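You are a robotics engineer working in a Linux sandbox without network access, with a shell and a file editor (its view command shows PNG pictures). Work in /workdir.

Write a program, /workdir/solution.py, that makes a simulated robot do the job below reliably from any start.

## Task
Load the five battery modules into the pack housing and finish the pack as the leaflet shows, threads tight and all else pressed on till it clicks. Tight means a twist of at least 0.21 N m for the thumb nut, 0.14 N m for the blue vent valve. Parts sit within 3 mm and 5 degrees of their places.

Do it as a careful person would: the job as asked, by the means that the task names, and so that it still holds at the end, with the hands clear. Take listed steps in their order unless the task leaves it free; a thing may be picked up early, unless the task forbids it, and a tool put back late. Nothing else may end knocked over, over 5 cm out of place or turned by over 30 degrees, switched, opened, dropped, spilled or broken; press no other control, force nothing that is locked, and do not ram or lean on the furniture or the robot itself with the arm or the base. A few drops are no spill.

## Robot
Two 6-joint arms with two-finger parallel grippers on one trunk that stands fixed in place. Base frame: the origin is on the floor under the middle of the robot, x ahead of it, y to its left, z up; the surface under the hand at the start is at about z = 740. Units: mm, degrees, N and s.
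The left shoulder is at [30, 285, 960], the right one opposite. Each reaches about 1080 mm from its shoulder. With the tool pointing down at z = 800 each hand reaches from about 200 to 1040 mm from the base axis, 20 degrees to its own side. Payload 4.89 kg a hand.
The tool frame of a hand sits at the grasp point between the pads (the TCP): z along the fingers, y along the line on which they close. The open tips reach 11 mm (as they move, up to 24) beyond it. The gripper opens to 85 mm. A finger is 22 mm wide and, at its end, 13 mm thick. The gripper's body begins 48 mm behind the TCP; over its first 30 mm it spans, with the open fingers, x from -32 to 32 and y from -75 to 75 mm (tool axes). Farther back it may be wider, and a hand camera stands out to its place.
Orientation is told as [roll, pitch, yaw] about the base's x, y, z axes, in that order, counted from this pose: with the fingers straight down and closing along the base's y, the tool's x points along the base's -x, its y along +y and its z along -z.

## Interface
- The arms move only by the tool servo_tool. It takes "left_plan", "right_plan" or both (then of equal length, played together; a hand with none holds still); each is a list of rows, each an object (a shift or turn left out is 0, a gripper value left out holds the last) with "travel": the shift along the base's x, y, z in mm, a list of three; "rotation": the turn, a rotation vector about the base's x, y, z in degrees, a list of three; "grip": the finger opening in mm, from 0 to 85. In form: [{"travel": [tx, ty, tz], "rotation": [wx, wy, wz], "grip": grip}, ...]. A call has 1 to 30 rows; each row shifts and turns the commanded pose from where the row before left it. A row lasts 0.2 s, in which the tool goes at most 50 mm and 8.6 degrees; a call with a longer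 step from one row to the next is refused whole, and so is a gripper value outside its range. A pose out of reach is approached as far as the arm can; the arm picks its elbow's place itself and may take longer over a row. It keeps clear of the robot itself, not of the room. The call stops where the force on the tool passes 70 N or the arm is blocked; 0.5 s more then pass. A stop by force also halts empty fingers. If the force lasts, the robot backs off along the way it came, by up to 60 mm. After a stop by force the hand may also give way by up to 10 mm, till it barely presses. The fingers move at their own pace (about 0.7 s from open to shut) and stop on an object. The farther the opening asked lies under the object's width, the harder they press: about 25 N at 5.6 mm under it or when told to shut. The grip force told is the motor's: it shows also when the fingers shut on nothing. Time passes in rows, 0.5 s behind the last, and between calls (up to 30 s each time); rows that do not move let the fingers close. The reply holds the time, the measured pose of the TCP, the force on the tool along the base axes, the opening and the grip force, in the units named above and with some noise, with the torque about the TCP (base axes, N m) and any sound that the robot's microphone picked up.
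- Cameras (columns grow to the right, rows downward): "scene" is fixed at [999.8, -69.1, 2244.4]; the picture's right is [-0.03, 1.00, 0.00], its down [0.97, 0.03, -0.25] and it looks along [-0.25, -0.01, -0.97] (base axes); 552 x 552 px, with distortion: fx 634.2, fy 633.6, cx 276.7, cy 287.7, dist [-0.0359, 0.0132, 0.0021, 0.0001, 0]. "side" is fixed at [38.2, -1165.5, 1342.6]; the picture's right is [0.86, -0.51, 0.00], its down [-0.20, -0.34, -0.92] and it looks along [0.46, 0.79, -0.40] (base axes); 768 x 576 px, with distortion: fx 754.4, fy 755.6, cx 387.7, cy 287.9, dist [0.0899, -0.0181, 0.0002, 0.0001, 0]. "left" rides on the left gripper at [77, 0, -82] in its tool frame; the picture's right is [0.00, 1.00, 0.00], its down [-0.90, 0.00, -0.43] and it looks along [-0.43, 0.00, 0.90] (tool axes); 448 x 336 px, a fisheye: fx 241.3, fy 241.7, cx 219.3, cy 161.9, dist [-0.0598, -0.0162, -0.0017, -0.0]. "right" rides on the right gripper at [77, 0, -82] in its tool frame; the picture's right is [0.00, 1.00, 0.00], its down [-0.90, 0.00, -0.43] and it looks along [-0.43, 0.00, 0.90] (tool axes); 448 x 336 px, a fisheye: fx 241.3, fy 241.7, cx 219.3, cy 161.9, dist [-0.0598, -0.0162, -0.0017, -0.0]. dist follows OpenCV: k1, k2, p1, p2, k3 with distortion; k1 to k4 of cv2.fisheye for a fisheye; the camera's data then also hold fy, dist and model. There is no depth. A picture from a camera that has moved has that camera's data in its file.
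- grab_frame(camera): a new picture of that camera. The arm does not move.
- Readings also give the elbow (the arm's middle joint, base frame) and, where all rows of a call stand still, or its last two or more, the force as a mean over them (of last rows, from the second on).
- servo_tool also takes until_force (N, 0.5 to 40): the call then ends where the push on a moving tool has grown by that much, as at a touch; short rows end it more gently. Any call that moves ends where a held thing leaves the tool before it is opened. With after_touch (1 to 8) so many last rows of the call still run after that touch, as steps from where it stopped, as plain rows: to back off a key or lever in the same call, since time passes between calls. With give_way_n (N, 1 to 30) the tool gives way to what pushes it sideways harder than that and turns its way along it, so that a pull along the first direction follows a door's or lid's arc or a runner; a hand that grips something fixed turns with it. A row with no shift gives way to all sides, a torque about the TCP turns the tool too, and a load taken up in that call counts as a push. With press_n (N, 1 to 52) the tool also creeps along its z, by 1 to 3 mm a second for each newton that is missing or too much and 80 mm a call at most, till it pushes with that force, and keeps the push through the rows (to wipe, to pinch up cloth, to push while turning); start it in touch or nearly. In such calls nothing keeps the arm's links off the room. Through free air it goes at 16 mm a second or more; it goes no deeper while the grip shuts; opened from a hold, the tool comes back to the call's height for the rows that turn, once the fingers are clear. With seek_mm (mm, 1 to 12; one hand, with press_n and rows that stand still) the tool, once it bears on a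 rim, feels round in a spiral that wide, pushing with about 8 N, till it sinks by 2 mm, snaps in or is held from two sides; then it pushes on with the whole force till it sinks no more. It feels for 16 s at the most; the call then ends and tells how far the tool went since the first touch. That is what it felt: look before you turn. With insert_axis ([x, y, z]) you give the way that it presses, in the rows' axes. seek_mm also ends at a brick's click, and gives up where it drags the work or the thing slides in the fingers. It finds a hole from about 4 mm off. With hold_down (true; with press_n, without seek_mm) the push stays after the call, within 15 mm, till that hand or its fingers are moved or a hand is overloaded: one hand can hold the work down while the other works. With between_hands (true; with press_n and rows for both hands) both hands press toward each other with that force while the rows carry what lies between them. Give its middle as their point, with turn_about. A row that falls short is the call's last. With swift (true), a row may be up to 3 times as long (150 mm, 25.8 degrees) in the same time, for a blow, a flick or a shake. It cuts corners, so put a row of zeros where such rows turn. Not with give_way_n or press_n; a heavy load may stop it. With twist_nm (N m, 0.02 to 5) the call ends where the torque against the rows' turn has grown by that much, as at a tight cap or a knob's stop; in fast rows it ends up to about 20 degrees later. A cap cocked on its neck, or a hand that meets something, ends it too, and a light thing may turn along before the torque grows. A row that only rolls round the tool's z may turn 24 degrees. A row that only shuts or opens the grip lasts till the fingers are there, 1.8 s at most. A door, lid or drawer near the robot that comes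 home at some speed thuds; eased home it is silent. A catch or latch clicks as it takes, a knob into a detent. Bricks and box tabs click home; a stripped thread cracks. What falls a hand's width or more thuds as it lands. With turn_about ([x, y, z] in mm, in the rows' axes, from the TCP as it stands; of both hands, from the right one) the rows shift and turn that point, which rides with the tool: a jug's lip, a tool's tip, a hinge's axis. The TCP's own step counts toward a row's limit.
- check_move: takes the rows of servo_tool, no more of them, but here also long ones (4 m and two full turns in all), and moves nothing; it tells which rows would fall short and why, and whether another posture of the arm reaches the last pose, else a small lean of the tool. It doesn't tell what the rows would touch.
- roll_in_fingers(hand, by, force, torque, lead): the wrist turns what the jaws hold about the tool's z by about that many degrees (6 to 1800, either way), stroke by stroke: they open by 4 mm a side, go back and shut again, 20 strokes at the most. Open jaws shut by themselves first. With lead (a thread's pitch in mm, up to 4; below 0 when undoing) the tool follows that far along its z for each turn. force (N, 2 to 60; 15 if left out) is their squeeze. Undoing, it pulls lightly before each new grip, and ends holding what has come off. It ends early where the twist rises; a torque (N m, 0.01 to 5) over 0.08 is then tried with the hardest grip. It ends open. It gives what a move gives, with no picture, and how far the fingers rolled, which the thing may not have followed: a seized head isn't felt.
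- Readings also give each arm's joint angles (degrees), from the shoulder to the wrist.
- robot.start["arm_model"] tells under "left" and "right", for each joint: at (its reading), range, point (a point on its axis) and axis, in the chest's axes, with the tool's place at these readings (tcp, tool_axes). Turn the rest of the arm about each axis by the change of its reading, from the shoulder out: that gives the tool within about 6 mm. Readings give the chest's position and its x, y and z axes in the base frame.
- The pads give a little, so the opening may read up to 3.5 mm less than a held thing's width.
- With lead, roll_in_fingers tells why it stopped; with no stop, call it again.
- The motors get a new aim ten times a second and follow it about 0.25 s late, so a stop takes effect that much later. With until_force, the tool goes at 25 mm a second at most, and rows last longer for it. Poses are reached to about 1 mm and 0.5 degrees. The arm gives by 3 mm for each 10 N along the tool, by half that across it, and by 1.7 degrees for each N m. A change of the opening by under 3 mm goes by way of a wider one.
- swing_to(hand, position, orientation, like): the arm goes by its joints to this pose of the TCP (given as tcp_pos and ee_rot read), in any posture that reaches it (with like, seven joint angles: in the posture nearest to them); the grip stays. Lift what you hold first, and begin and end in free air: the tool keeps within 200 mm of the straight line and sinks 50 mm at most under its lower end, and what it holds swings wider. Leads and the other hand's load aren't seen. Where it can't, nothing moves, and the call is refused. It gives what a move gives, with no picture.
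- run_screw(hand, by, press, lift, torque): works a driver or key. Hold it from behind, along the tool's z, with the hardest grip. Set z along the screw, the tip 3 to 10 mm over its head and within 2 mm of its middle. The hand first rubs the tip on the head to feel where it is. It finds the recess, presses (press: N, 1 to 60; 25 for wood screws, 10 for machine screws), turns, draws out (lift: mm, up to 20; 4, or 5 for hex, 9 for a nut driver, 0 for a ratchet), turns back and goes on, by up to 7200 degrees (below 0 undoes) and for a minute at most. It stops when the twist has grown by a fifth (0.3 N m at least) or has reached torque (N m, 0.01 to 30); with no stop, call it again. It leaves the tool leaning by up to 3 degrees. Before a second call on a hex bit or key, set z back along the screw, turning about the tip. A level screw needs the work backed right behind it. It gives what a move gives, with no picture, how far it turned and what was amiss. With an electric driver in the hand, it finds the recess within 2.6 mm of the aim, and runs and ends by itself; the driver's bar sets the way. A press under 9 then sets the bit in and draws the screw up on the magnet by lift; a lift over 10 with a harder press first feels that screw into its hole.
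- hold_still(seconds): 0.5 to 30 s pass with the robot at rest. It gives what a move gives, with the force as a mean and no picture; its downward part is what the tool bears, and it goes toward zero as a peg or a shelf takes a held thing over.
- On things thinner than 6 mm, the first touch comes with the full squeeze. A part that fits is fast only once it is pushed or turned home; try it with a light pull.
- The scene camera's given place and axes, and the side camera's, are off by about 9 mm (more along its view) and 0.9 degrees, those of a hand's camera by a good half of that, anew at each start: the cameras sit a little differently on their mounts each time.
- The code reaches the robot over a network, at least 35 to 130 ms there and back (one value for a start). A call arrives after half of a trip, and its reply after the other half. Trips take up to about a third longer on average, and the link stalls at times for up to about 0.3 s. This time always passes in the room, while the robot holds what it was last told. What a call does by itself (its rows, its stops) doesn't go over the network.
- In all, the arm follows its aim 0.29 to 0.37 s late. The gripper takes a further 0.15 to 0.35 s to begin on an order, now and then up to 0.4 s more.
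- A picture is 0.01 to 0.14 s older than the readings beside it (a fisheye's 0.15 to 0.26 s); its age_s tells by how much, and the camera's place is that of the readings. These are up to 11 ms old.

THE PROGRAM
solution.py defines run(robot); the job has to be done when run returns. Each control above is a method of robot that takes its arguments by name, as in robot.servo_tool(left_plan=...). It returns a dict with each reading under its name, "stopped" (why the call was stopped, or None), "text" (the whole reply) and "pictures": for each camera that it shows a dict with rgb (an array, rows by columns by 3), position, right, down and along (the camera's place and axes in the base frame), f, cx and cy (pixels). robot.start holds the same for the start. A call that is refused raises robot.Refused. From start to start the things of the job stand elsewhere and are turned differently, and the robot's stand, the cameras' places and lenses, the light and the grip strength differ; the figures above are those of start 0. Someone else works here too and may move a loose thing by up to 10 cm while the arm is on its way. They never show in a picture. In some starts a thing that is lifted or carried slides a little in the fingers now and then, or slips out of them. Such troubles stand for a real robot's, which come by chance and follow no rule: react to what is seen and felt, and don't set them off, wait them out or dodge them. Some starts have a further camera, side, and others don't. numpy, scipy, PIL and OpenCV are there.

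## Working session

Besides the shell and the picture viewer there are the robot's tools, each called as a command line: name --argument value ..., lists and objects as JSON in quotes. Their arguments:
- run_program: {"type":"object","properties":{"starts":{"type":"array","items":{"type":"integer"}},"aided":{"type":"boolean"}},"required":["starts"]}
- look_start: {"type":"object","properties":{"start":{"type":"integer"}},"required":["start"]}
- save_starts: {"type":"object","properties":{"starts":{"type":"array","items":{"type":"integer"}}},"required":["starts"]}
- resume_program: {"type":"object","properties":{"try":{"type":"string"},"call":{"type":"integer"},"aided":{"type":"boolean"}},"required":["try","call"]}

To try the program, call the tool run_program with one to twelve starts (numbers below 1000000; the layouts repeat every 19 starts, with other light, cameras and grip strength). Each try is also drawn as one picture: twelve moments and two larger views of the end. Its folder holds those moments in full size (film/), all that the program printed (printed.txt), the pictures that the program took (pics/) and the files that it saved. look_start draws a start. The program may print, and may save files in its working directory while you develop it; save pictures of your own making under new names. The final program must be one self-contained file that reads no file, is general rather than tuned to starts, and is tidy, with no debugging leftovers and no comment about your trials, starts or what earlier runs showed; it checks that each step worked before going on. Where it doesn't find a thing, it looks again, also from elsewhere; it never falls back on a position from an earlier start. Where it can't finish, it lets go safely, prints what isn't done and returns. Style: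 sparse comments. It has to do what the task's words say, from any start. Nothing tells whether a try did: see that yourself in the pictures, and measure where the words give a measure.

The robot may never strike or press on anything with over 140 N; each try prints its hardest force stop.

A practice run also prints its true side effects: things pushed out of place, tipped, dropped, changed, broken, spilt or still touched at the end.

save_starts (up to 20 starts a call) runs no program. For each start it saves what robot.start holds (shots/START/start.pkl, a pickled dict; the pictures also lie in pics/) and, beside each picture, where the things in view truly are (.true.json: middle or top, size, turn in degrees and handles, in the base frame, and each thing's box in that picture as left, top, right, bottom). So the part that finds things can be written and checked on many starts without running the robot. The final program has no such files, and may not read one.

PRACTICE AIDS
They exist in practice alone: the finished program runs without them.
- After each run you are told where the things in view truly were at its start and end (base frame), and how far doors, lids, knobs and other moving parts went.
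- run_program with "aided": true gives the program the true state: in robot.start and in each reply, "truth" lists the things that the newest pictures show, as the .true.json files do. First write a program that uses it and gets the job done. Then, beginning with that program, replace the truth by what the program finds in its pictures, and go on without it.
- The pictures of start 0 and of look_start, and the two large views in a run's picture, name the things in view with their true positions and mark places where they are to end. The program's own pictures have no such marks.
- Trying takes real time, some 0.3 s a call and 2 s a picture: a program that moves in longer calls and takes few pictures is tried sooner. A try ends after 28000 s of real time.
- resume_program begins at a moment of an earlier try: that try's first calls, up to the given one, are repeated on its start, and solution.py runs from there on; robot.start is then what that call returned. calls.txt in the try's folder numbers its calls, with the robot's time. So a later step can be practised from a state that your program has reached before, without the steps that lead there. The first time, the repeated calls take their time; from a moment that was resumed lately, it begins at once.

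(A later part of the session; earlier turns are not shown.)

View /workdir/runs/035_start114/film.png

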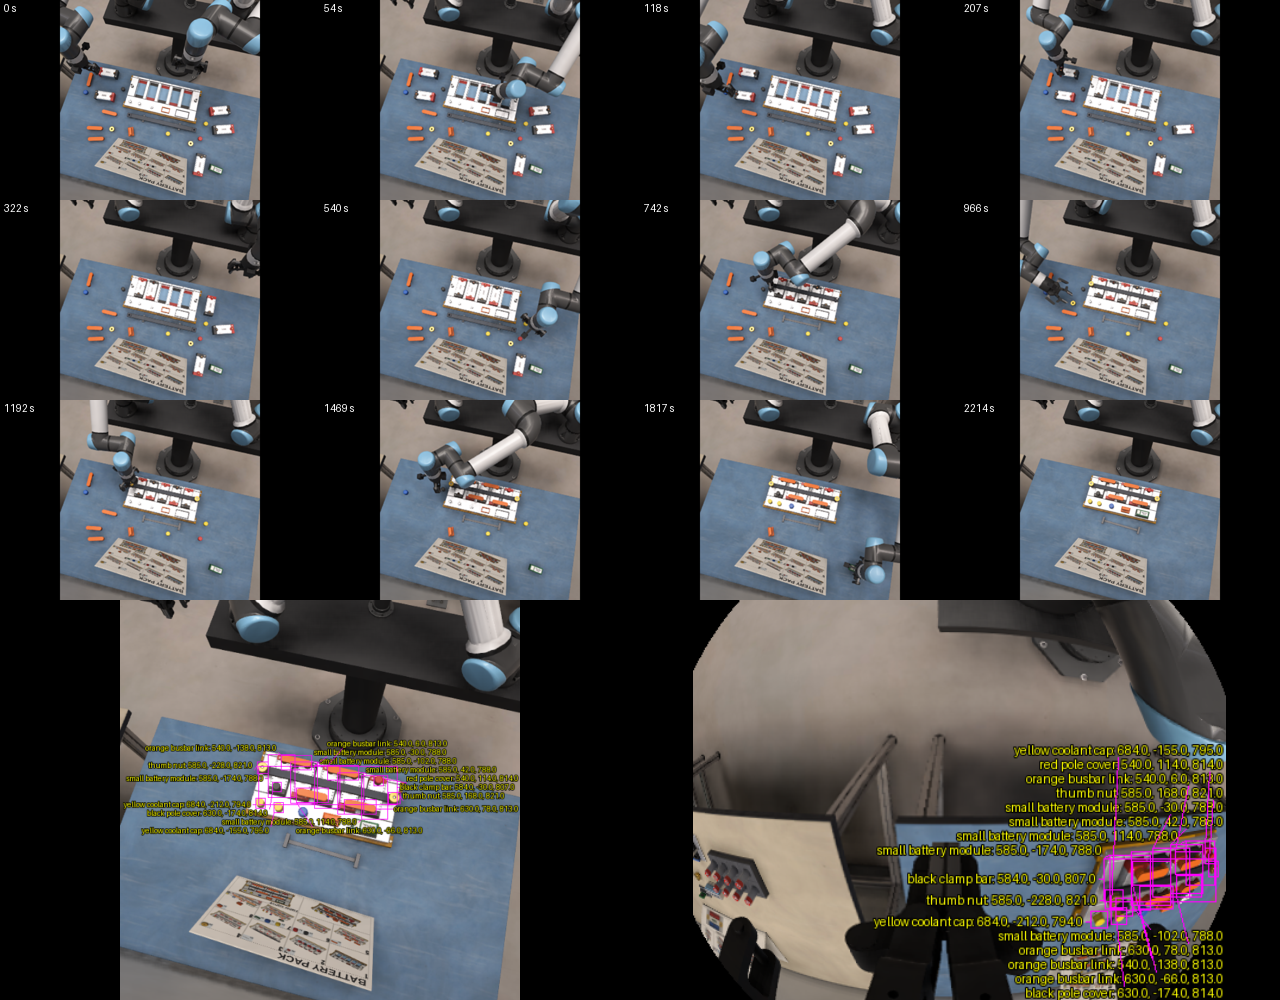

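```bash
cd /workdir && ls dev; cat > dev/ends.py <<'EOF'
import sys, glob, cv2, numpy as np
tiles=[]
for d in sorted(glob.glob(f'runs/{sys.argv[1]}_start*')):
    f=sorted(glob.glob(d+'/film/*.png'))[-1]
    im=cv2.imread(f)
    hsv=cv2.cvtColor(im,cv2.COLOR_BGR2HSV)
    m=((hsv[...,0]>3)&(hsv[...,0]<16)&(hsv[...,1]>140)&(hsv[...,2]>140)).astype(np.float32)
    m=cv2.blur(m,(91,61))
    y,x=np.unravel_index(m.argmax(),m.shape)
    im=cv2.copyMakeBorder(im,200,200,200,200,cv2.BORDER_CONSTANT)
    t=im[y+200-65:y+200+75,x+200-110:x+200+110]
    t=cv2.resize(t,None,fx=2.2,fy=2.2,interpolation=cv2.INTER_CUBIC)
    cv2.putText(t,d.split('start')[1],(4,18),0,.6,(0,255,255),2)
    tiles.append(t)
while len(tiles)%3: tiles.append(tiles[0]*0)
cv2.imwrite('/tmp/ends.png',np.vstack([np.hstack(tiles[i:i+3]) for i in range(0,len(tiles),3)]))
EOF
python dev/ends.py 035; for d in runs/035_start*; do echo "== $d"; grep -E "TIGHT" $d/log.txt | sed -E 's/\[.*(.{26})\]/..\1/' | tr '\n' ' '; echo;  grep -E "PRESS (controller|service|vent|blue)" $d/log.txt | tr '\n' ' '; echo; done
```

```text
base0.py
base1.py
base2.py
cal1.py
cam.py
dims.py
dims2.py
drops.py
e1.py
e2.py
e3.py
ed.py
ends.py
geo.py
lint.py
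mk.sh
par_cam.pkl
par_tcp.pkl
rec.py
t1.py
t10.py
t11.py
t12.py
t13.py
t14.py
t15.py
t16.py
t17.py
t18.py
t19.py
t2.py
t20.py
t21.py
t21b.py
t22.py
t3.py
t30.py
t31.py
t32.py
t33.py
t34.py
t35.py
t36.py
t37.py
t38.py
t39.py
t4.py
t40.py
t41.py
t42.py
t43.py
t44.py
t45.py
t46.py
t47.py
t5.py
t6.py
t6s.py
t7.py
t8.py
t9.py
x1.py
x2.py
x3.py
x4.py
x5.py
x6.py
== runs/035_start100
TIGHT thumb nut ..18, 0.29, 0.25, 0.39, 0.39 TIGHT thumb nut ..0.2, 0.3, 0.27, 0.31, 0.28 TIGHT thumb nut [0.41, 0.36] TIGHT vent valve ..16, 0.19, 0.16, 0.24, 0.27 
PRESS vent valve 0.3 0.0 PRESS vent valve -0.1 1.0 PRESS controller 0.1 1.1 PRESS service plug 0.1 1.6 
== runs/035_start108
TIGHT thumb nut ..0.13, 0.27, 0.21, 0.3, 0.3 TIGHT thumb nut ..29, 0.27, 0.26, 0.34, 0.36 TIGHT thumb nut [0.43] TIGHT vent valve ..08, 0.15, 0.14, 0.21, 0.25 
PRESS vent valve 0.1 1.8 PRESS vent valve -0.2 1.2 PRESS controller -0.3 1.5 PRESS service plug -0.2 1.1 
== runs/035_start109
TIGHT thumb nut ..25, 0.13, 0.22, 0.36, 0.41 TIGHT thumb nut ..0.2, 0.19, 0.2, 0.29, 0.28 TIGHT thumb nut [0.4, 0.48] TIGHT vent valve ..0.2, 0.12, 0.15, 0.23, 0.2 
PRESS vent valve 0.2 0.8 PRESS vent valve 0.0 1.2 PRESS controller -0.1 1.0 PRESS service plug -0.1 0.9 
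== runs/035_start110
TIGHT thumb nut ..25, 0.23, 0.17, 0.28, 0.28 TIGHT thumb nut ..21, 0.21, 0.25, 0.29, 0.34 TIGHT thumb nut [0.36, 0.3] TIGHT vent valve [0.19, 0.16, 0.24, 0.24] 
PRESS vent valve 0.4 0.1 PRESS vent valve 0.1 0.7 PRESS controller 0.1 0.1 PRESS service plug -0.0 0.2 
== runs/035_start111
TIGHT thumb nut ...27, 0.28, 0.27, 0.3, 0.34 TIGHT thumb nut ...22, 0.27, 0.26, 0.29, 0.3 TIGHT thumb nut [0.31, 0.31] TIGHT vent valve [0.18, 0.22, 0.26] 
PRESS vent valve 0.0 1.2 PRESS vent valve -0.1 0.5 PRESS controller 0.0 1.7 PRESS service plug -0.2 2.3 
== runs/035_start112
TIGHT thumb nut ..22, 0.23, 0.24, 0.29, 0.28 TIGHT thumb nut ..27, 0.14, 0.27, 0.31, 0.31 TIGHT thumb nut [0.47] TIGHT vent valve [0.19, 0.13, 0.25, 0.25] 
PRESS vent valve 0.3 0.6 PRESS vent valve 0.3 2.0 PRESS controller 0.1 -1.0 PRESS service plug 0.1 1.1 
== runs/035_start113
TIGHT thumb nut ...15, 0.25, 0.25, 0.3, 0.31 TIGHT thumb nut ..27, 0.14, 0.26, 0.29, 0.33 TIGHT thumb nut [0.45] TIGHT vent valve [0.2, 0.19] 
PRESS vent valve 0.1 1.6 PRESS vent valve 0.0 0.7 PRESS controller 0.0 0.9 PRESS service plug -0.1 2.1 
== runs/035_start114
TIGHT thumb nut ..24, 0.24, 0.27, 0.32, 0.32 TIGHT thumb nut ...24, 0.28, 0.26, 0.28, 0.3 TIGHT thumb nut [0.33, 0.29] TIGHT vent valve ...11, 0.1, 0.15, 0.19, 0.19 
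PRESS vent valve 0.4 0.3 PRESS vent valve 0.3 1.0 PRESS controller -0.0 1.6 PRESS service plug 0.1 1.1 
== runs/035_start115
TIGHT thumb nut ..21, 0.22, 0.26, 0.29, 0.35 TIGHT thumb nut ..25, 0.27, 0.26, 0.31, 0.38 TIGHT thumb nut [0.32, 0.44] TIGHT vent valve [0.22, 0.26] 
PRESS vent valve 0.1 1.4 PRESS vent valve 0.0 1.3 PRESS controller -0.1 1.3 PRESS service plug -0.1 0.4 
== runs/035_start116
TIGHT thumb nut ..14, 0.24, 0.25, 0.29, 0.32 TIGHT thumb nut ..22, 0.28, 0.26, 0.35, 0.33 TIGHT thumb nut [0.11, 0.15, 0.42, 0.47] TIGHT vent valve [0.16, 0.16, 0.21, 0.25] 
PRESS vent valve 0.3 1.0 PRESS vent valve 0.1 0.3 PRESS controller 0.0 1.1 PRESS service plug 0.0 0.0 
== runs/035_start117
TIGHT thumb nut ...13, -0.08, 0.2, 0.3, 0.28 TIGHT thumb nut ...3, 0.27, 0.27, 0.34, 0.31 TIGHT thumb nut [0.31, 0.5] TIGHT vent valve [0.17, 0.17, 0.24, 0.29] 
PRESS vent valve 0.2 0.5 PRESS vent valve -0.1 0.7 PRESS controller 0.0 2.5 PRESS service plug 0.1 0.1 
== runs/035_start118
TIGHT thumb nut ..4, -0.03, 0.23, 0.34, 0.34 TIGHT thumb nut ..19, 0.28, 0.27, 0.31, 0.29 TIGHT thumb nut [0.33, 0.45] TIGHT vent valve [0.17, 0.2, 0.27] 
PRESS vent valve 0.2 0.0 PRESS vent valve 0.0 0.1 PRESS controller 0.0 0.7 PRESS service plug 0.0 1.5 
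```

View /tmp/ends.png

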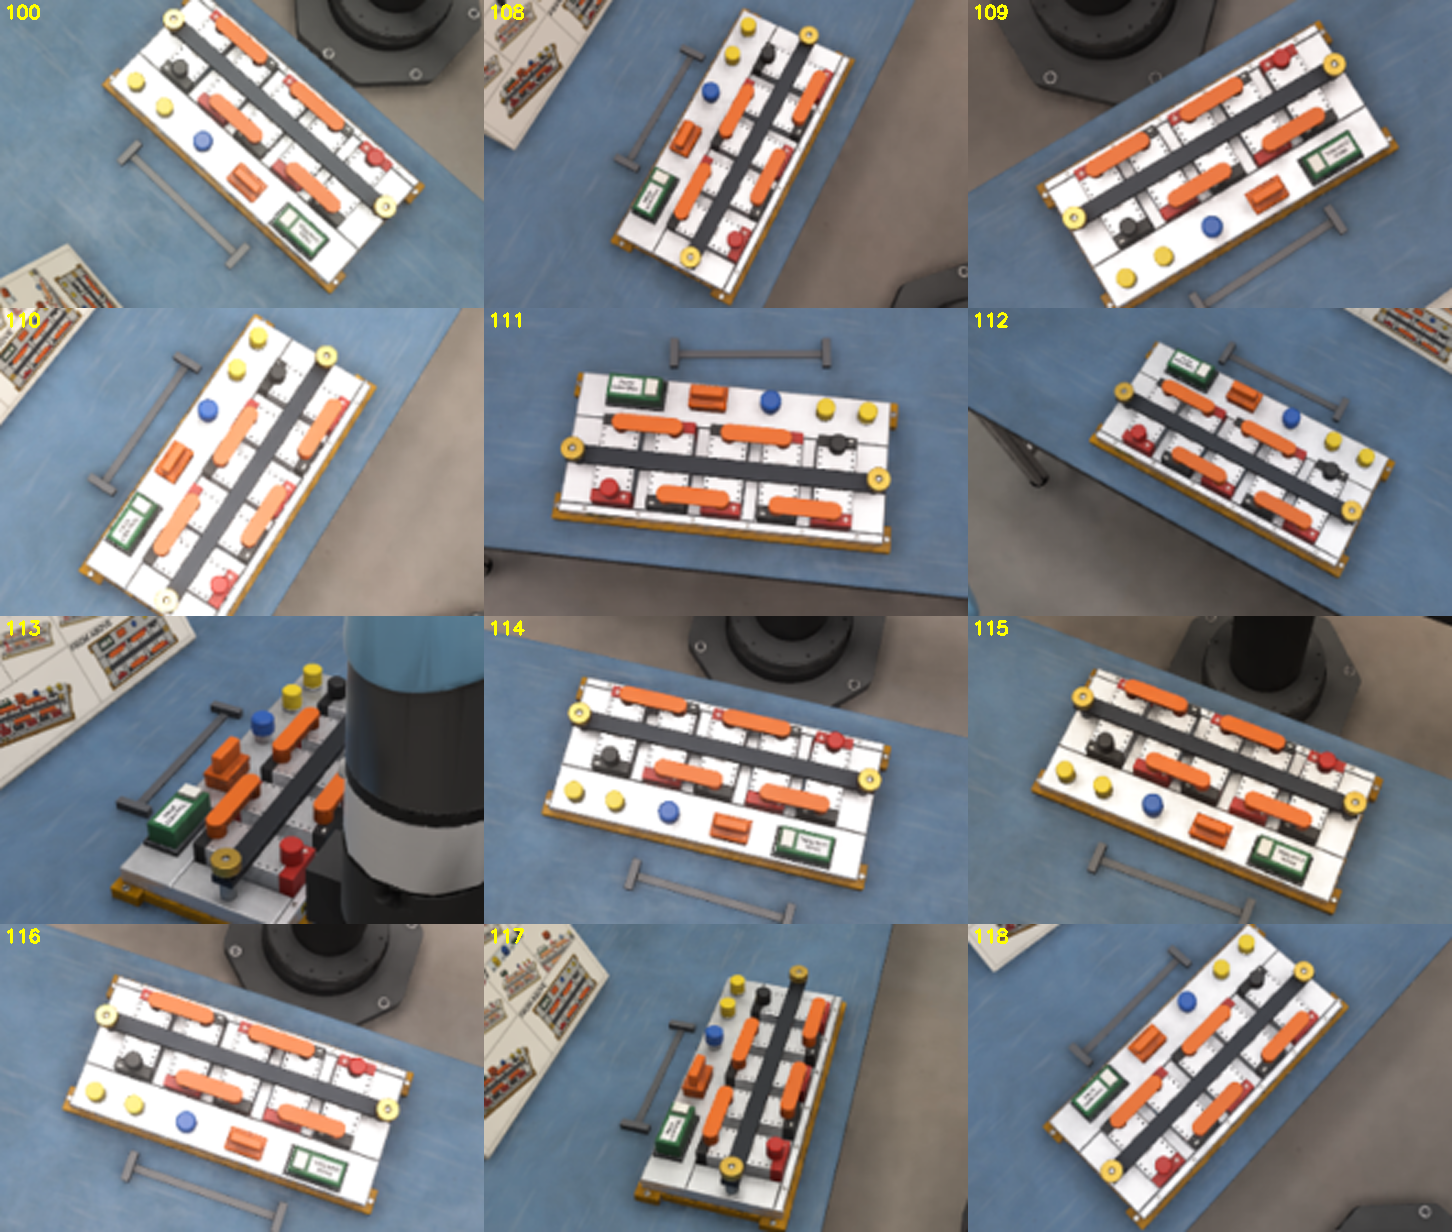

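```bash
cd /workdir && cat dev/mk.sh; cat src/dev_tail.py; cat dev/x6.py | head -80; cat dev/lint.py
```

```text
#!/bin/sh
cd /workdir; (cat src/p[0-9]*.py; echo "$2"; cat dev/$1; cat src/dev_tail.py) > solution.py; python -m pyflakes solution.py 2>/dev/null | grep -v redefin; wc -l solution.py


import pickle, time, traceback
LOG = open('log.txt', 'w')
def log(*a):
    print(*[np.round(x, 2).tolist() if isinstance(x, (np.ndarray, float, np.floating)) else x for x in a], file=LOG, flush=True)
class Recorder:
    def __init__(s, robot):
        s.r, s.start, s.Refused, s.n, s.last, s.calls = robot, robot.start, robot.Refused, 0, robot.start, 0
    def __getattr__(s, name):
        def call(**k):
            o = getattr(s.r, name)(**k); s.calls += 1
            if name == 'grab_frame':
                p = dict(o['pictures'][k['camera']]); p['camera'] = k['camera']; p['truth'] = o.get('truth')
                p['rgb'] = cv2.imencode('.png', np.asarray(p['rgb']))[1]
                p.update({key: v for key, v in s.last.items() if key.startswith(('left_', 'right_'))})
                pickle.dump(p, open(f'v{s.n:03d}.pkl', 'wb')); log(f'   #{s.calls} view {s.n}', k['camera']); s.n += 1
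                return o
            s.last = o; h = 'left' if 'left_plan' in k or k.get('hand') == 'left' else 'right'
            ex = [l[:110] for l in o['text'].split('\n') if not l.startswith(('t:', 'left_', 'right_', 'chest', 'left joints', 'right joints', 'stops so far'))]
            f = lambda key: ' '.join(str(x) for x in o[f'{h}_{key}'])
            log(f'   #{s.calls} {o["t"]}', h[0], len(k.get(h + '_plan', [])), f('tcp_pos'), 'R', f('ee_rot'), 'F', f('force'), 'M', f('moment'), 'g', o[h + '_grip_width'], o[h + '_grasp_force'], ' | '.join(ex))
            return o
        return call
_run = run
def run(robot):
    t = time.time()
    try: _run(Recorder(robot))
    except Exception: print(traceback.format_exc()[-1500:])
    print('real', round(time.time() - t), 'cpu', round(time.process_time()))


class OnTable(Exception): pass
class Test(Assembler):
    rescuing = False
    def truth(self, kind):
        o = self.robot.r.grab_frame(camera='scene'); self.robot.calls += 1
        return [(t['centre'], t['yaw'], t['tilt']) for t in o.get('truth') or [] if kind.name in t['name']]
    def toss(self, step, rng):
        arm, hand = self.fetch(step)
        for _ in range(50):
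            at = frame(*apply(self.housing, [rng.uniform(-50, 100), rng.uniform(-170, 170), 0])[:2] - hand[:2, 3], 0) @ hand
            if arm.reaches(self.aloft(at, arm.held)): break
        if rng.random() < .35:
            self.visit(arm, hand); arm.go_level(arm.aim[2] + rng.choice([0, 35])); arm.grip(85)
        else:
            self.visit(arm, at); self.travel(arm, hand, 85)
        arm.rest(8)
        self.recover()
        log('TOSSED', step.kind.name, self.truth(step.kind))
    def examine(self, step):
        grasp = super().examine(step)
        if self.rescuing and grasp.part.pose[2, 3] < self.table + 10: raise OnTable
        return grasp
    def insist(self, action, step):
        for _ in range(4):
            try:
                self.recover(); return action(step)
            except Trouble as trouble:
                log('TROUBLE', trouble); self.upset.add(step.kind)
        raise Trouble(f'the {step.kind.name} failed too often')
    def rescue(self, step):
        self.rescuing, picked = True, 0
        try:
            for _ in range(3):
                try:
                    self.recover()
                    arm, _ = self.pick(step); self.set_down(arm)
                    return 'rescued'
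                except Trouble as e:
                    log('TROUBLE', e); self.upset.add(step.kind)
                    if 'was found' in str(e): break
            return 'FAILED'
        except OnTable:
            return 'table'
        finally:
            self.rescuing = False
    def trial(self, step, rng):
        self.todo.sort(key=lambda s: s is not step)
        try:
            self.recover(); self.toss(step, rng); result = self.rescue(step)
        except Trouble as e:
            result = f'ERROR {e}'
        truth = self.truth(step.kind)
        log('RESULT', step.kind.name, result, truth)
        print(step.kind.name, result, [t[0][2] for t in truth])
def run(robot):
    t = Test(robot); t.get_bearings(); rng = np.random.default_rng(int(t.housing[0, 3] * 13 + t.housing[1, 3] * 7) % 100000)
    which = rng.integers(5)
    try:
        for k, step in enumerate(JOB[:6]):
            if k == which: t.trial(step, rng)
            t.insist(t.install, step); t.fixed.append(Part(step.kind, t.seat(step))); t.todo.remove(step)
    except Trouble as e:
        print('GAVE UP', e); return
    t.fixed.append(t.stand)
    kinds = [NUT, LINK, RED_COVER, BLACK_COVER, COOLANT_CAP, VALVE, CONTROLLER, PLUG]
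    for k in rng.permutation(8)[:6]:
        t.trial(next(s for s in JOB if s.kind is kinds[k]), rng)
    t.recover(); t.clear_hands()
import ast,sys,builtins,re
s=open(sys.argv[1]).read(); t=ast.parse(s)
loads={n.id for n in ast.walk(t) if isinstance(n,ast.Name) and isinstance(n.ctx,ast.Load)}
attrs={n.attr for n in ast.walk(t) if isinstance(n,ast.Attribute) and isinstance(n.ctx,ast.Load)}
stores={n.id for n in ast.walk(t) if isinstance(n,ast.Name) and not isinstance(n.ctx,ast.Load)}
defs={n.name for n in ast.walk(t) if isinstance(n,(ast.FunctionDef,ast.ClassDef))}
args={n.arg for n in ast.walk(t) if isinstance(n,ast.arg)}
imps={(a.asname or a.name) for n in ast.walk(t) if isinstance(n,(ast.Import,ast.ImportFrom)) for a in n.names}
exc={n.name for n in ast.walk(t) if isinstance(n,ast.ExceptHandler)}
astores={n.attr for n in ast.walk(t) if isinstance(n,ast.Attribute) and isinstance(n.ctx,ast.Store)}
print('undefined',loads-stores-defs-args-imps-exc-set(dir(builtins)))
print('unused',(stores|defs|imps|args)-loads-attrs, 'unused attrs',astores-attrs)
print('unknown self attrs',{n.attr for n in ast.walk(t) if isinstance(n,ast.Attribute) and isinstance(n.value,ast.Name) and n.value.id in('self','arm','assembler')}-astores-defs-stores)
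for f in ast.walk(t):
    if isinstance(f,ast.FunctionDef):
        l={n.id for n in ast.walk(f) if isinstance(n,ast.Name) and isinstance(n.ctx,ast.Load)}
        u=({n.id for n in ast.walk(f) if isinstance(n,ast.Name) and isinstance(n.ctx,ast.Store)}|{a.arg for a in f.args.args})-l-{'_','self'}
        if u: print(' ',f.name,u)
print('long',[i+1 for i,l in enumerate(s.split('\n')) if len(l)>120])
```

```bash
cd /workdir && cat src/p1_model.py src/p3_arm.py
```

```text
"""Assembles the battery pack in the order of the leaflet.

Poses are 4x4 matrices or [x, y, z, roll, pitch, yaw] in mm and degrees. A hand's frame sits at
its TCP with z toward the wrist; a part's frame sits at the middle of its underside.
"""
import re
from collections import Counter, namedtuple
from dataclasses import dataclass, replace
from functools import cache, cached_property
from itertools import chain, groupby, product
from operator import itemgetter

import cv2
import numpy as np
from scipy import ndimage
from scipy.optimize import least_squares
from scipy.spatial import cKDTree
from scipy.spatial.distance import cdist
from scipy.spatial.transform import Rotation

TABLE = 740.0
SIDES = {'left': 1, 'right': -1}


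# ---------------------------------------------------------------- geometry

def frame(x=0, y=0, z=0, roll=0, pitch=0, yaw=0):
    T = np.eye(4)
    T[:3, :3] = Rotation.from_euler('xyz', [roll, pitch, yaw], degrees=True).as_matrix()
    T[:3, 3] = x, y, z
    return T


def numbers(T):
    return np.r_[T[:3, 3], Rotation.from_matrix(T[:3, :3]).as_euler('xyz', degrees=True)]


def apply(T, points):
    return np.asarray(points, float) @ T[:3, :3].T + T[:3, 3]


inv = np.linalg.inv
norm = np.linalg.norm
first = itemgetter(0)


def wrap(angle, period=360):
    return (angle + period / 2) % period - period / 2


def heading(T):
    return np.degrees(np.arctan2(T[1, 0], T[0, 0]))


def tilt(T):
    return np.degrees(np.arccos(np.clip(T[2, 2], -1, 1)))


def box(x0, x1, y0, y1):
    return np.array([[x0, y0], [x1, y0], [x1, y1], [x0, y1]], float)


def plate(half_x, half_y, x=0, y=0):
    return box(x - half_x, x + half_x, y - half_y, y + half_y)


def disc(radius, x=0, y=0):
    a = np.arange(28) * np.pi / 14
    return np.c_[x + radius * np.cos(a), y + radius * np.sin(a)]


def stadium(half_length, radius):
    a = np.linspace(-np.pi / 2, np.pi / 2, 13)
    end = np.c_[half_length + radius * np.cos(a), radius * np.sin(a)]
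    return np.vstack([end, -end])


class Prism(namedtuple('Prism', 'outline z0 z1 colour', defaults=[None])):
    """A convex outline drawn up from z0 to z1."""

    @cached_property
    def points(self):
        """Points along its upper and lower rim."""
        ends = zip(self.outline, np.roll(self.outline, -1, 0))
        rim = np.vstack([np.linspace(a, b, int(norm(b - a) / 7) + 1, endpoint=False) for a, b in ends])
        return np.vstack([np.c_[rim, np.full(len(rim), z)] for z in (self.z1, self.z0)])

    def entry(self, eye, points):
        """Where the rays from eye through points enter it (1 is at the point, inf is a miss)."""
        side = np.roll(self.outline, -1, 0) - self.outline
        normals = np.vstack([np.c_[side[:, 1], -side[:, 0], np.zeros(len(side))], [0, 0, 1], [0, 0, -1]])
        levels = np.r_[(normals[:-2, :2] * self.outline).sum(1), self.z1, -self.z0]
        slope = (points - eye) @ normals.T
        t = (levels - normals @ eye) / np.where(slope == 0, 1e-9, slope)
        near, far = np.where(slope < 0, t, -np.inf).max(1), np.where(slope >= 0, t, np.inf).min(1)
        return np.where((near < far) & (far > 0), near, np.inf)

    def silhouette(self, eye):
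        """Rows of point, tangent and outward direction along its outline as seen from eye."""
        side = np.roll(self.outline, -1, 0) - self.outline
        length = norm(side, axis=1)
        along = side / length[:, None]
        out = np.c_[along[:, 1], -along[:, 0]]
        facing = ((eye[:2] - self.outline) * out).sum(1) > 0
        rows = []
        for i, corner in enumerate(self.outline):
            for z, up, seen in ((self.z1, 1, eye[2] > self.z1), (self.z0, -1, eye[2] < self.z0)):
                if facing[i] != seen:
                    rows += [[*(corner + a * side[i]), z, *along[i], 0, *out[i], up] for a in stations(length[i])]
            if facing[i] != facing[i - 1] and self.z1 - self.z0 > 8:
                rows += [[*corner, self.z0 + a * (self.z1 - self.z0), 0, 0, 1, *(out[i] + out[i - 1]), 0]
                         for a in stations(self.z1 - self.z0)]
        return np.array(rows).reshape(-1, 9)


def stations(length):
    count = max(1, int(length / 2.6))
    at = (np.arange(count) + .5) / count
    return at[1:-1] if count > 2 else at


# ---------------------------------------------------------------- the kit

# Weights of red, green and blue that make each colour stand out from its surroundings.
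CONTRAST = {
    'red': (.8, -.6, -.2), 'orange': (.6, 0, -.8), 'yellow': (.3, .4, -.9), 'brass': (.3, .4, -.9),
    'green': (-.7, .9, -.4), 'blue': (-.7, -.6, 1.1), 'dark': (-.3, -.3, -.4), 'grey': (.3, -.2, -.9),
    'hole': (-.5, -.5, 0), 'white': (.7, .2, 0), 'paper': (.7, .2, 0),
}


@dataclass(eq=False)
class Kind:
    name: str
    prisms: list
    period: float = 0        # it looks the same after this turn; 0 if it is round
    width: float = 0         # between the pads
    tips: float = 0          # height of the fingertips on it
    shifts: tuple = (0,)     # places along it where it may be gripped
    top: float = 0           # height of the face to press on
    rolls: tuple = (90, 180)  # it may come to rest rolled so far about its x
    roll: float = 0
    upright: 'Kind' = None

    def __post_init__(self):
        self.upright = self.upright or self
        self.length = 2 * max(prism.outline[:, 0].max() for prism in self.prisms)
        self.long = self.length > 80
        self.lie = np.eye(4)
        points = np.vstack([prism.points for prism in self.prisms])
        if self.roll:
            self.lie = frame(roll=self.roll, yaw=0 if self.long else 90) @ frame(z=-self.top / 2)
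            heights = apply(self.lie, points)[:, 2]
            self.lie[2, 3] -= heights.min()
            self.width = self.length if not self.long else self.width if self.roll == 180 else self.top
            self.tips, self.top = self.tips * np.ptp(heights) / self.top, np.ptp(heights)
            if self.roll != 180:
                self.period = 360
        self.points = apply(self.lie, points)

    @cached_property
    def tipped(self):
        """The part's other rests, each with a frame of its own on the table and y where the pads close."""
        return [replace(self, roll=roll, rolls=(), shifts=self.shifts if self.long else (0,)) for roll in self.rolls]

    @property
    def righted(self):
        """The rest that one turn toward upright leads to, and its frame in this one's."""
        following = self.upright.tipped[0] if self.roll == 180 else self.upright
        return following, self.lie @ inv(following.lie)

    def edges(self, eye):
        """Rows of point, tangent, outward direction and contrast of the edges seen from eye."""
        rows, eye = [], apply(inv(self.lie), eye)
        for prism in self.prisms:
            if prism.colour in CONTRAST:
                edge = prism.silhouette(eye)
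                for other in self.prisms:
                    if other is not prism:
                        t = other.entry(eye, edge[:, :3] + .5 * edge[:, 6:])
                        edge = edge[t == np.inf if other.colour == prism.colour else t >= 1]
                rows.append(np.c_[edge, np.tile(CONTRAST[prism.colour], (len(edge), 1))])
        return carry_edges(self.lie, np.vstack(rows))


def carry_edges(T, rows):
    return np.c_[apply(T, rows[:, :3]), rows[:, 3:6] @ T[:3, :3].T, rows[:, 6:9] @ T[:3, :3].T, rows[:, 9:]]


def cap(name, radius, height, colour, tips=9):
    prisms = [Prism(disc(radius), 0, height - 2, colour), Prism(disc(radius - 1.2), height - 2, height, colour)]
    if colour == 'yellow':
        prisms.append(Prism(disc(5), height, height + .1, 'solid'))
    prisms.append(Prism(disc(7), -.1, 0, 'hole'))
    return Kind(name, prisms, 0, 2 * radius, tips, top=height)


MODULE = Kind('module', [
    Prism(box(44, 60, -26, 26), 0, 40, 'red'), Prism(box(-60, -44, -26, 26), 0, 40, 'dark'),
    Prism(plate(44, 26), 0, 40), Prism(plate(33, 20), 40, 40.1, 'metal'),
    Prism(disc(10, 45), 40, 41), Prism(disc(10, -45), 40, 41),
    Prism(disc(3.5, 45), 41, 53), Prism(disc(3.5, -45), 41, 53)], 360, 52, 24, (0, 22, -22, 36, -36), 40, (90, -90))
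BAR = Kind('clamp bar', [
    Prism(plate(210, 12), 0, 10, 'grey'), Prism(disc(5, 198), 10, 10.1), Prism(disc(5, -198), 10, 10.1)],
    180, 24, 2.5, top=10, rolls=())
NUT = Kind('thumb nut', [
    Prism(disc(15), 6.7, 19, 'brass'), Prism(disc(9), 0, 6.7, 'brass'),
    Prism(disc(4), 19, 19.1, 'hole'), Prism(disc(4), -.1, 0, 'hole')], 0, 30, 7, top=19)
LINK = Kind('link', [
    Prism(stadium(36, 10.9), 16, 19.8, 'orange'), Prism(plate(26, 7.5), 3, 16, 'orange'),
    *[Prism(disc(10.8, x), 0, 16, 'orange') for x in (-36, 36)],
    *[Prism(disc(5.3, x), -.1, 0, 'hole') for x in (-36, 36)]], 180, 22, 8, (0, 20, -20, 34, -34), 19.8)
RED_COVER = cap('red pole cover', 11.9, 22.2, 'red')
BLACK_COVER = cap('black pole cover', 11.9, 22.2, 'dark')
COOLANT_CAP = cap('coolant cap', 12.3, 22.8, 'yellow')
VALVE = cap('vent valve', 13.9, 20, 'blue', 6)
CONTROLLER = Kind('controller', [
    Prism(plate(35.2, 16.9), 0, 32.2, 'green'), Prism(box(-10.6, 31.6, -11.2, 11.2), 32.2, 32.3, 'white'),
    Prism(box(-31.4, -15.2, -11, 11), 32.2, 38), Prism(box(-31.4, -15.2, -11, 11), 38, 38.1, 'white')],
    360, 34, 14, (0, 12, -12), 32.3, (90, -90, 180))
PLUG = Kind('service plug', [
    Prism(plate(25.8, 15.8), 15, 21, 'orange'), Prism(plate(21.3, 6.6), 21, 45.3, 'orange'),
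    Prism(plate(20, 10.6), 0, 15, 'dark')], 180, 14, 25, top=45.3, rolls=(71, 111))
BAR_REST = 12
STAND = Kind('stand', [Prism(plate(110, 8), 0, 4), *[Prism(plate(8, 25, x), 0, BAR_REST) for x in (-110, 110)]])
LEAFLET = Kind('leaflet', [Prism(box(0, 302, -211, 211), -1, 0, 'paper')], 360)
LEAFLET_SLOPE = 60

# The housing's frame sits on the table under the middle bay, x toward the ports.
BAYS = 72 * np.arange(-2, 3)
RED_END = (-1, 1, -1, 1, -1)
FLOOR, RIM, STUD_Y = 22, 38, 198


class HousingKind(Kind):
    WALLS = [Prism(box(-61, 61, y + 27, y + 45), 0, RIM - .3) for y in (-216, *BAYS)] + [
        Prism(box(61, 123, -213, 213), 0, RIM - .3), Prism(box(-75, -61, -213, 213), 0, RIM - .3)]

    def edges(self, eye):
        rows = []

        def line(a, b, count, out, contrast):
            along = np.subtract(b, a) / norm(np.subtract(b, a))
            rows.extend([*p, *along, *out, *contrast] for p in np.linspace(a, b, count))

        bright = np.full(3, 1 / 3)
        for y, red in zip(BAYS, RED_END):
            for s in (-1, 1):
                line((39.4 * s, y - 20, FLOOR), (39.4 * s, y + 20, FLOOR), 9, (-s, 0, 0),
                     CONTRAST['red' if s == red else 'dark'])
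                if (eye[1] - y) * s > 50:
                    line((-45, y + 28.3 * s, RIM), (45, y + 28.3 * s, RIM), 10, (0, -s, 0), bright)
        for s in (-1, 1):
            line((-52, 213.5 * s, RIM), (112, 213.5 * s, RIM), 25, (0, s, 0), bright)
        line((123.5, -200, RIM), (123.5, 200, RIM), 45, (1, 0, 0), bright)
        rows = np.array(rows)
        for wall in self.WALLS:
            rows = rows[wall.entry(eye, rows[:, :3]) >= 1]
        return rows


HOUSING = HousingKind('housing', [Prism(box(-75, 123.5, -213.5, 213.5), RIM - 1, RIM, 'white')] + [
    prism for y, red in zip(BAYS, RED_END) for prism in (
        Prism(plate(61, 28, 0, y), RIM, RIM + .1), Prism(plate(9, 22, 48 * red, y), FLOOR, FLOOR + .1, 'red'),
        Prism(plate(36, 20, 0, y), FLOOR, FLOOR + .1, 'table'))], 360)
HOUSING_SOLID = Kind('housing', [
    Prism(box(-74, 123.5, -213.5, 213.5), 0, RIM), Prism(box(-81.5, 131.5, -220.5, 220.5), 0, 14),
    *[Prism(plate(61, 8, 0, y + 36), FLOOR, RIM) for y in BAYS[:-1]],
    *[Prism(plate(20, 228, x), 0, 14.5) for x in (-61.5, 111.5)],
    *[Prism(disc(r, 0, s * STUD_Y), RIM, z) for s in (-1, 1) for r, z in ((4, 89), (9, 60))],
    *[Prism(disc(7, 99, y), RIM, 60) for y in (-182, -125, -50)],
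    Prism(plate(15, 25, 99, 35), RIM, 51, 'orange'), Prism(plate(21, 39, 99, 135), RIM, 45, 'dark')])

# A step's part ends with its underside at x, y, z in the housing's frame and first meets its seat at the
# height entry. drag is the force that it may meet on the way in, press the push that it gets on its top.
# It is let go at release over its place: on top of its thread, or where the fingers would meet a stud.
Step = namedtuple('Step', 'kind x y z yaw entry drag press twist release', defaults=[5.5, 22, 0, 0])
JOB = [
    *[Step(MODULE, 0, y, FLOOR, 90 - 90 * red, RIM, 2, 6, release=7 * (abs(y) > 100)) for y, red in zip(BAYS, RED_END)],
    Step(BAR, 0, 0, 62, 90, 89, 2, 6),
    *[Step(NUT, 0, y, 72, 0, 89, press=4, twist=.21, release=7.6) for y in (-STUD_Y, STUD_Y)],
    *[Step(LINK, x, y, 62.7, 90, 75) for x, y in ((-45, -108), (45, -36), (-45, 36), (45, 108))],
    Step(RED_COVER, -45, 144, 62.5, 0, 75), Step(BLACK_COVER, 45, -144, 62.5, 0, 75),
    *[Step(COOLANT_CAP, 99, y, 42.5, 0, 57.5) for y in (-182, -125)],
    Step(VALVE, 99, -50, 53.2, 0, 63, press=4, twist=.14, release=4.5),
    Step(CONTROLLER, 99, 135, 38, 90, 45), Step(PLUG, 99, 35, 39, 90, 51)]
THREAD_PITCH = 1.25


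# ---------------------------------------------------------------- the gripper

def tip_reach(opening):
    return np.interp(opening, [0, 12, 24, 36, 52, 70, 85], [23.8, 24.1, 24.1, 22.9, 20.7, 16.1, 11])


def gripper_boxes(opening):
    """Rows of x0, x1, y0, y1 and the lowest z, for one half of the hand (y > 0)."""
    pad, tip = opening / 2, -tip_reach(opening)
    return np.array([[-11, 11, pad, pad + 13, tip], [-14, 14, pad, pad + 30, tip + 39],
                     [-18, 18, 12, 75, 29], [-36, 36, 0, 75, 47], [-102, 0, 0, 26, 64], [-62, 62, 0, 62, 170]])


def clearance(hand, opening, points):
    """The least gap between the points and the gripper, or the space above it."""
    x, y, z = apply(inv(hand), points).T[:, :, None]
    x0, x1, y0, y1, low = gripper_boxes(opening).T
    return np.maximum.reduce([x0 - x, x - x1, y0 - abs(y), abs(y) - y1, low - z]).min(initial=99)


def lowest_point(hand, opening):
    corners = [(x, y, low) for x0, x1, _, y1, low in gripper_boxes(opening) for x in (x0, x1) for y in (-y1, y1)]
    return apply(hand, corners)[:, 2].min()


CAMERA_MOUNT = np.eye(4)
CAMERA_MOUNT[:3] = np.c_[frame(pitch=-25.54)[:3, :3] @ [[0, 1, 0], [1, 0, 0], [0, 0, -1]], [-77, 0, 82]]


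# ---------------------------------------------------------------- the arms

UP = np.array([0, 0, 1, 0, 0, 0.])
WRIST, WRIST_OFFSET, ARM_OFFSET = 242, 100, 134


class Trouble(Exception):
    """A step didn't go as it should."""


class Arm:
    """One arm. Its aim is where its rows have sent it, with a yaw that counts whole turns."""

    def __init__(self, robot, name):
        self.robot, self.name, self.side = robot, name, SIDES[name]
        self.reply = robot.start
        self.shoulder = np.add(robot.start['chest position'], robot.start['arm_model'][name]['point'][0])
        self.correction = np.eye(4)
        self.held, self.clicked = None, False
        self.sync()

    def read(self, key):
        return np.array(self.reply[f'{self.name}_{key}'], float)

    @property
    def measured(self):
        joints, angles = self.read('joint angles'), self.read('ee_rot')
        angles[2] += 360 * round((self.side * (joints[6] - joints[0]) - angles[2]) / 360)
        return np.r_[self.read('tcp_pos'), angles]

    @property
    def pose(self):
        return frame(*self.measured)

    @property
    def opening(self):
        return float(self.read('grip_width'))

    @property
    def wrench(self):
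        return np.r_[self.read('force'), self.read('moment')]

    @property
    def turn(self):
        return self.posture(self.pose)[2]

    def grips(self, width):
        return abs(self.opening - width) < 3.5 and self.read('grasp_force') > 5

    def sync(self):
        self.aim, self.doubt = self.measured, 1

    def posture(self, hand):
        """Stretch of the arm, its azimuth, the turn of the last joint, and points on wrist and forearm."""
        axis = hand[:3, 2]
        wrist = hand[:3, 3] + WRIST * axis
        dx, dy, _ = wrist - self.shoulder
        azimuth = np.arctan2(dy, dx) + self.side * np.arcsin(min(1, ARM_OFFSET / np.hypot(dx, dy)))
        lateral = np.array([-np.sin(azimuth), np.cos(azimuth), 0])
        outward = np.cross(lateral, axis) / norm(np.cross(lateral, axis))
        knuckle = wrist - WRIST_OFFSET * outward
        forearm = knuckle + self.side * ARM_OFFSET * lateral
        turn = np.arctan2(np.cross(outward, hand[:3, 0]) @ axis, outward @ hand[:3, 0])
        span = self.shoulder - forearm
        links = [wrist, knuckle, forearm, forearm + .15 * span, forearm + .3 * span]
        return norm(span), np.degrees(azimuth), np.degrees(turn), np.array(links)

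    def reaches(self, hand):
        stretch, azimuth, turn, _ = self.posture(hand)
        sideways = (frame(yaw=-azimuth) @ hand)[1, 2]
        return stretch < 808 and abs(turn) < 163 and abs(sideways) < .85 and self.side * hand[1, 3] > -290

    def unwound(self, hand):
        _, azimuth, turn, _ = self.posture(hand)
        goal = numbers(hand)
        goal[5] += 360 * round((azimuth + turn - goal[5]) / 360)
        return goal

    def play(self, rows, **options):
        try:
            self.reply = self.robot.servo_tool(**{f'{self.name}_plan': rows}, **options)
        except self.robot.Refused as refusal:
            raise Trouble(refusal) from refusal
        for sound in re.findall(r'\b(snap|pop)\b', self.reply['text']):
            self.clicked = sound == 'snap'
        return self.reply['stopped']

    def rest(self, rows=3):
        self.play([{}] * rows)

    def grip(self, opening):
        self.play([{'grip': float(np.clip(opening, 0, 85))}])

    def go(self, goal, pace=45, rest=0, grip=None, **options):
        """Goes straight to goal; tells whether a touch that was asked for ended the way."""
        change = goal - self.aim
        count = int(np.ceil(max(norm(change[:3]) / pace, abs(change[3:]).sum() / 8.4, 1)))
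        poses = [frame(*at[:3].round(1), *at[3:]) for at in np.linspace(self.aim, goal, count + 1)]
        rows = [{'travel': (b - a)[:3, 3].tolist(),
                 'rotation': Rotation.from_matrix((b @ inv(a))[:3, :3]).as_rotvec(degrees=True).tolist()}
                for a, b in zip(poses, poses[1:])] + [{}] * rest
        if grip is not None:
            rows[0]['grip'] = float(np.clip(grip, 0, 85))
        for begin in range(0, len(rows), 30):
            if self.play(rows[begin:begin + 30], **options):
                if 'until_force' in options and 'as was asked' in self.reply['text']:
                    self.aim = np.r_[goal[:2], self.measured[2], goal[3:]]
                    return True
                self.sync()
                raise Trouble(self.reply['stopped'])
        self.aim = np.array(goal, float)
        self.doubt += min(.5, norm(change[:3]) / 500 + norm(change[3:]) / 200)
        if norm((self.aim - self.measured)[:2]) > 10 or norm((self.aim - self.measured)[3:]) > 6:
            self.sync()
            raise Trouble('the arm fell short')
        return False

    def go_level(self, z, **options):
        return self.go(np.r_[self.aim[:2], z, self.aim[3:]], **options)

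    def trim(self):
        """Corrects the aim by a share of the error at rest in free air."""
        gain = self.doubt / (self.doubt + 1)
        self.aim = self.aim + gain * (self.measured - self.aim)
        self.doubt = self.doubt * (1 - gain) + .02

    def line_up(self, goal):
        """Comes down to goal in trimmed steps; returns the mean wrench on the way."""
        wrenches = []
        for height in (9, 6, 3, 0):
            if self.go(goal + height * UP, pace=5, rest=2, until_force=10):
                raise Trouble('something is in the way')
            self.trim()
            wrenches.append(self.wrench)
        return np.mean(wrenches, 0)

    def twirl(self, angle, sink=0, rest=0, **options):
        """Turns about the upright axis; tells whether a twist that was asked for ended the turn."""
        count = int(abs(angle) / 20) + 1
        levels = np.linspace(self.aim[2], self.aim[2] - sink, count + 1).round(1)
        rows = [{'rotation': [0, 0, float(angle / count)], 'travel': [0, 0, float(z)]} for z in np.diff(levels)]
        if self.play(rows + [{}] * rest, **options):
            self.sync()
            if 'torque grew' not in self.reply['text']:
                raise Trouble(self.reply['stopped'])
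            return True
        self.aim = self.aim + [0, 0, -sink, 0, 0, angle]
        return False

    def look(self):
        self.rest(2)
        picture = self.robot.grab_frame(camera=self.name)['pictures'][self.name]
        return View(self.name, picture, self.correction, self.pose, self.opening)

    def facing(self, point, distance, roll, pitch, yaw):
        """The hand's pose in which its camera looks at point."""
        turn = frame(0, 0, 0, roll, pitch, yaw)
        return frame(*point - apply(turn @ CAMERA_MOUNT, [0, 0, distance])) @ turn
```

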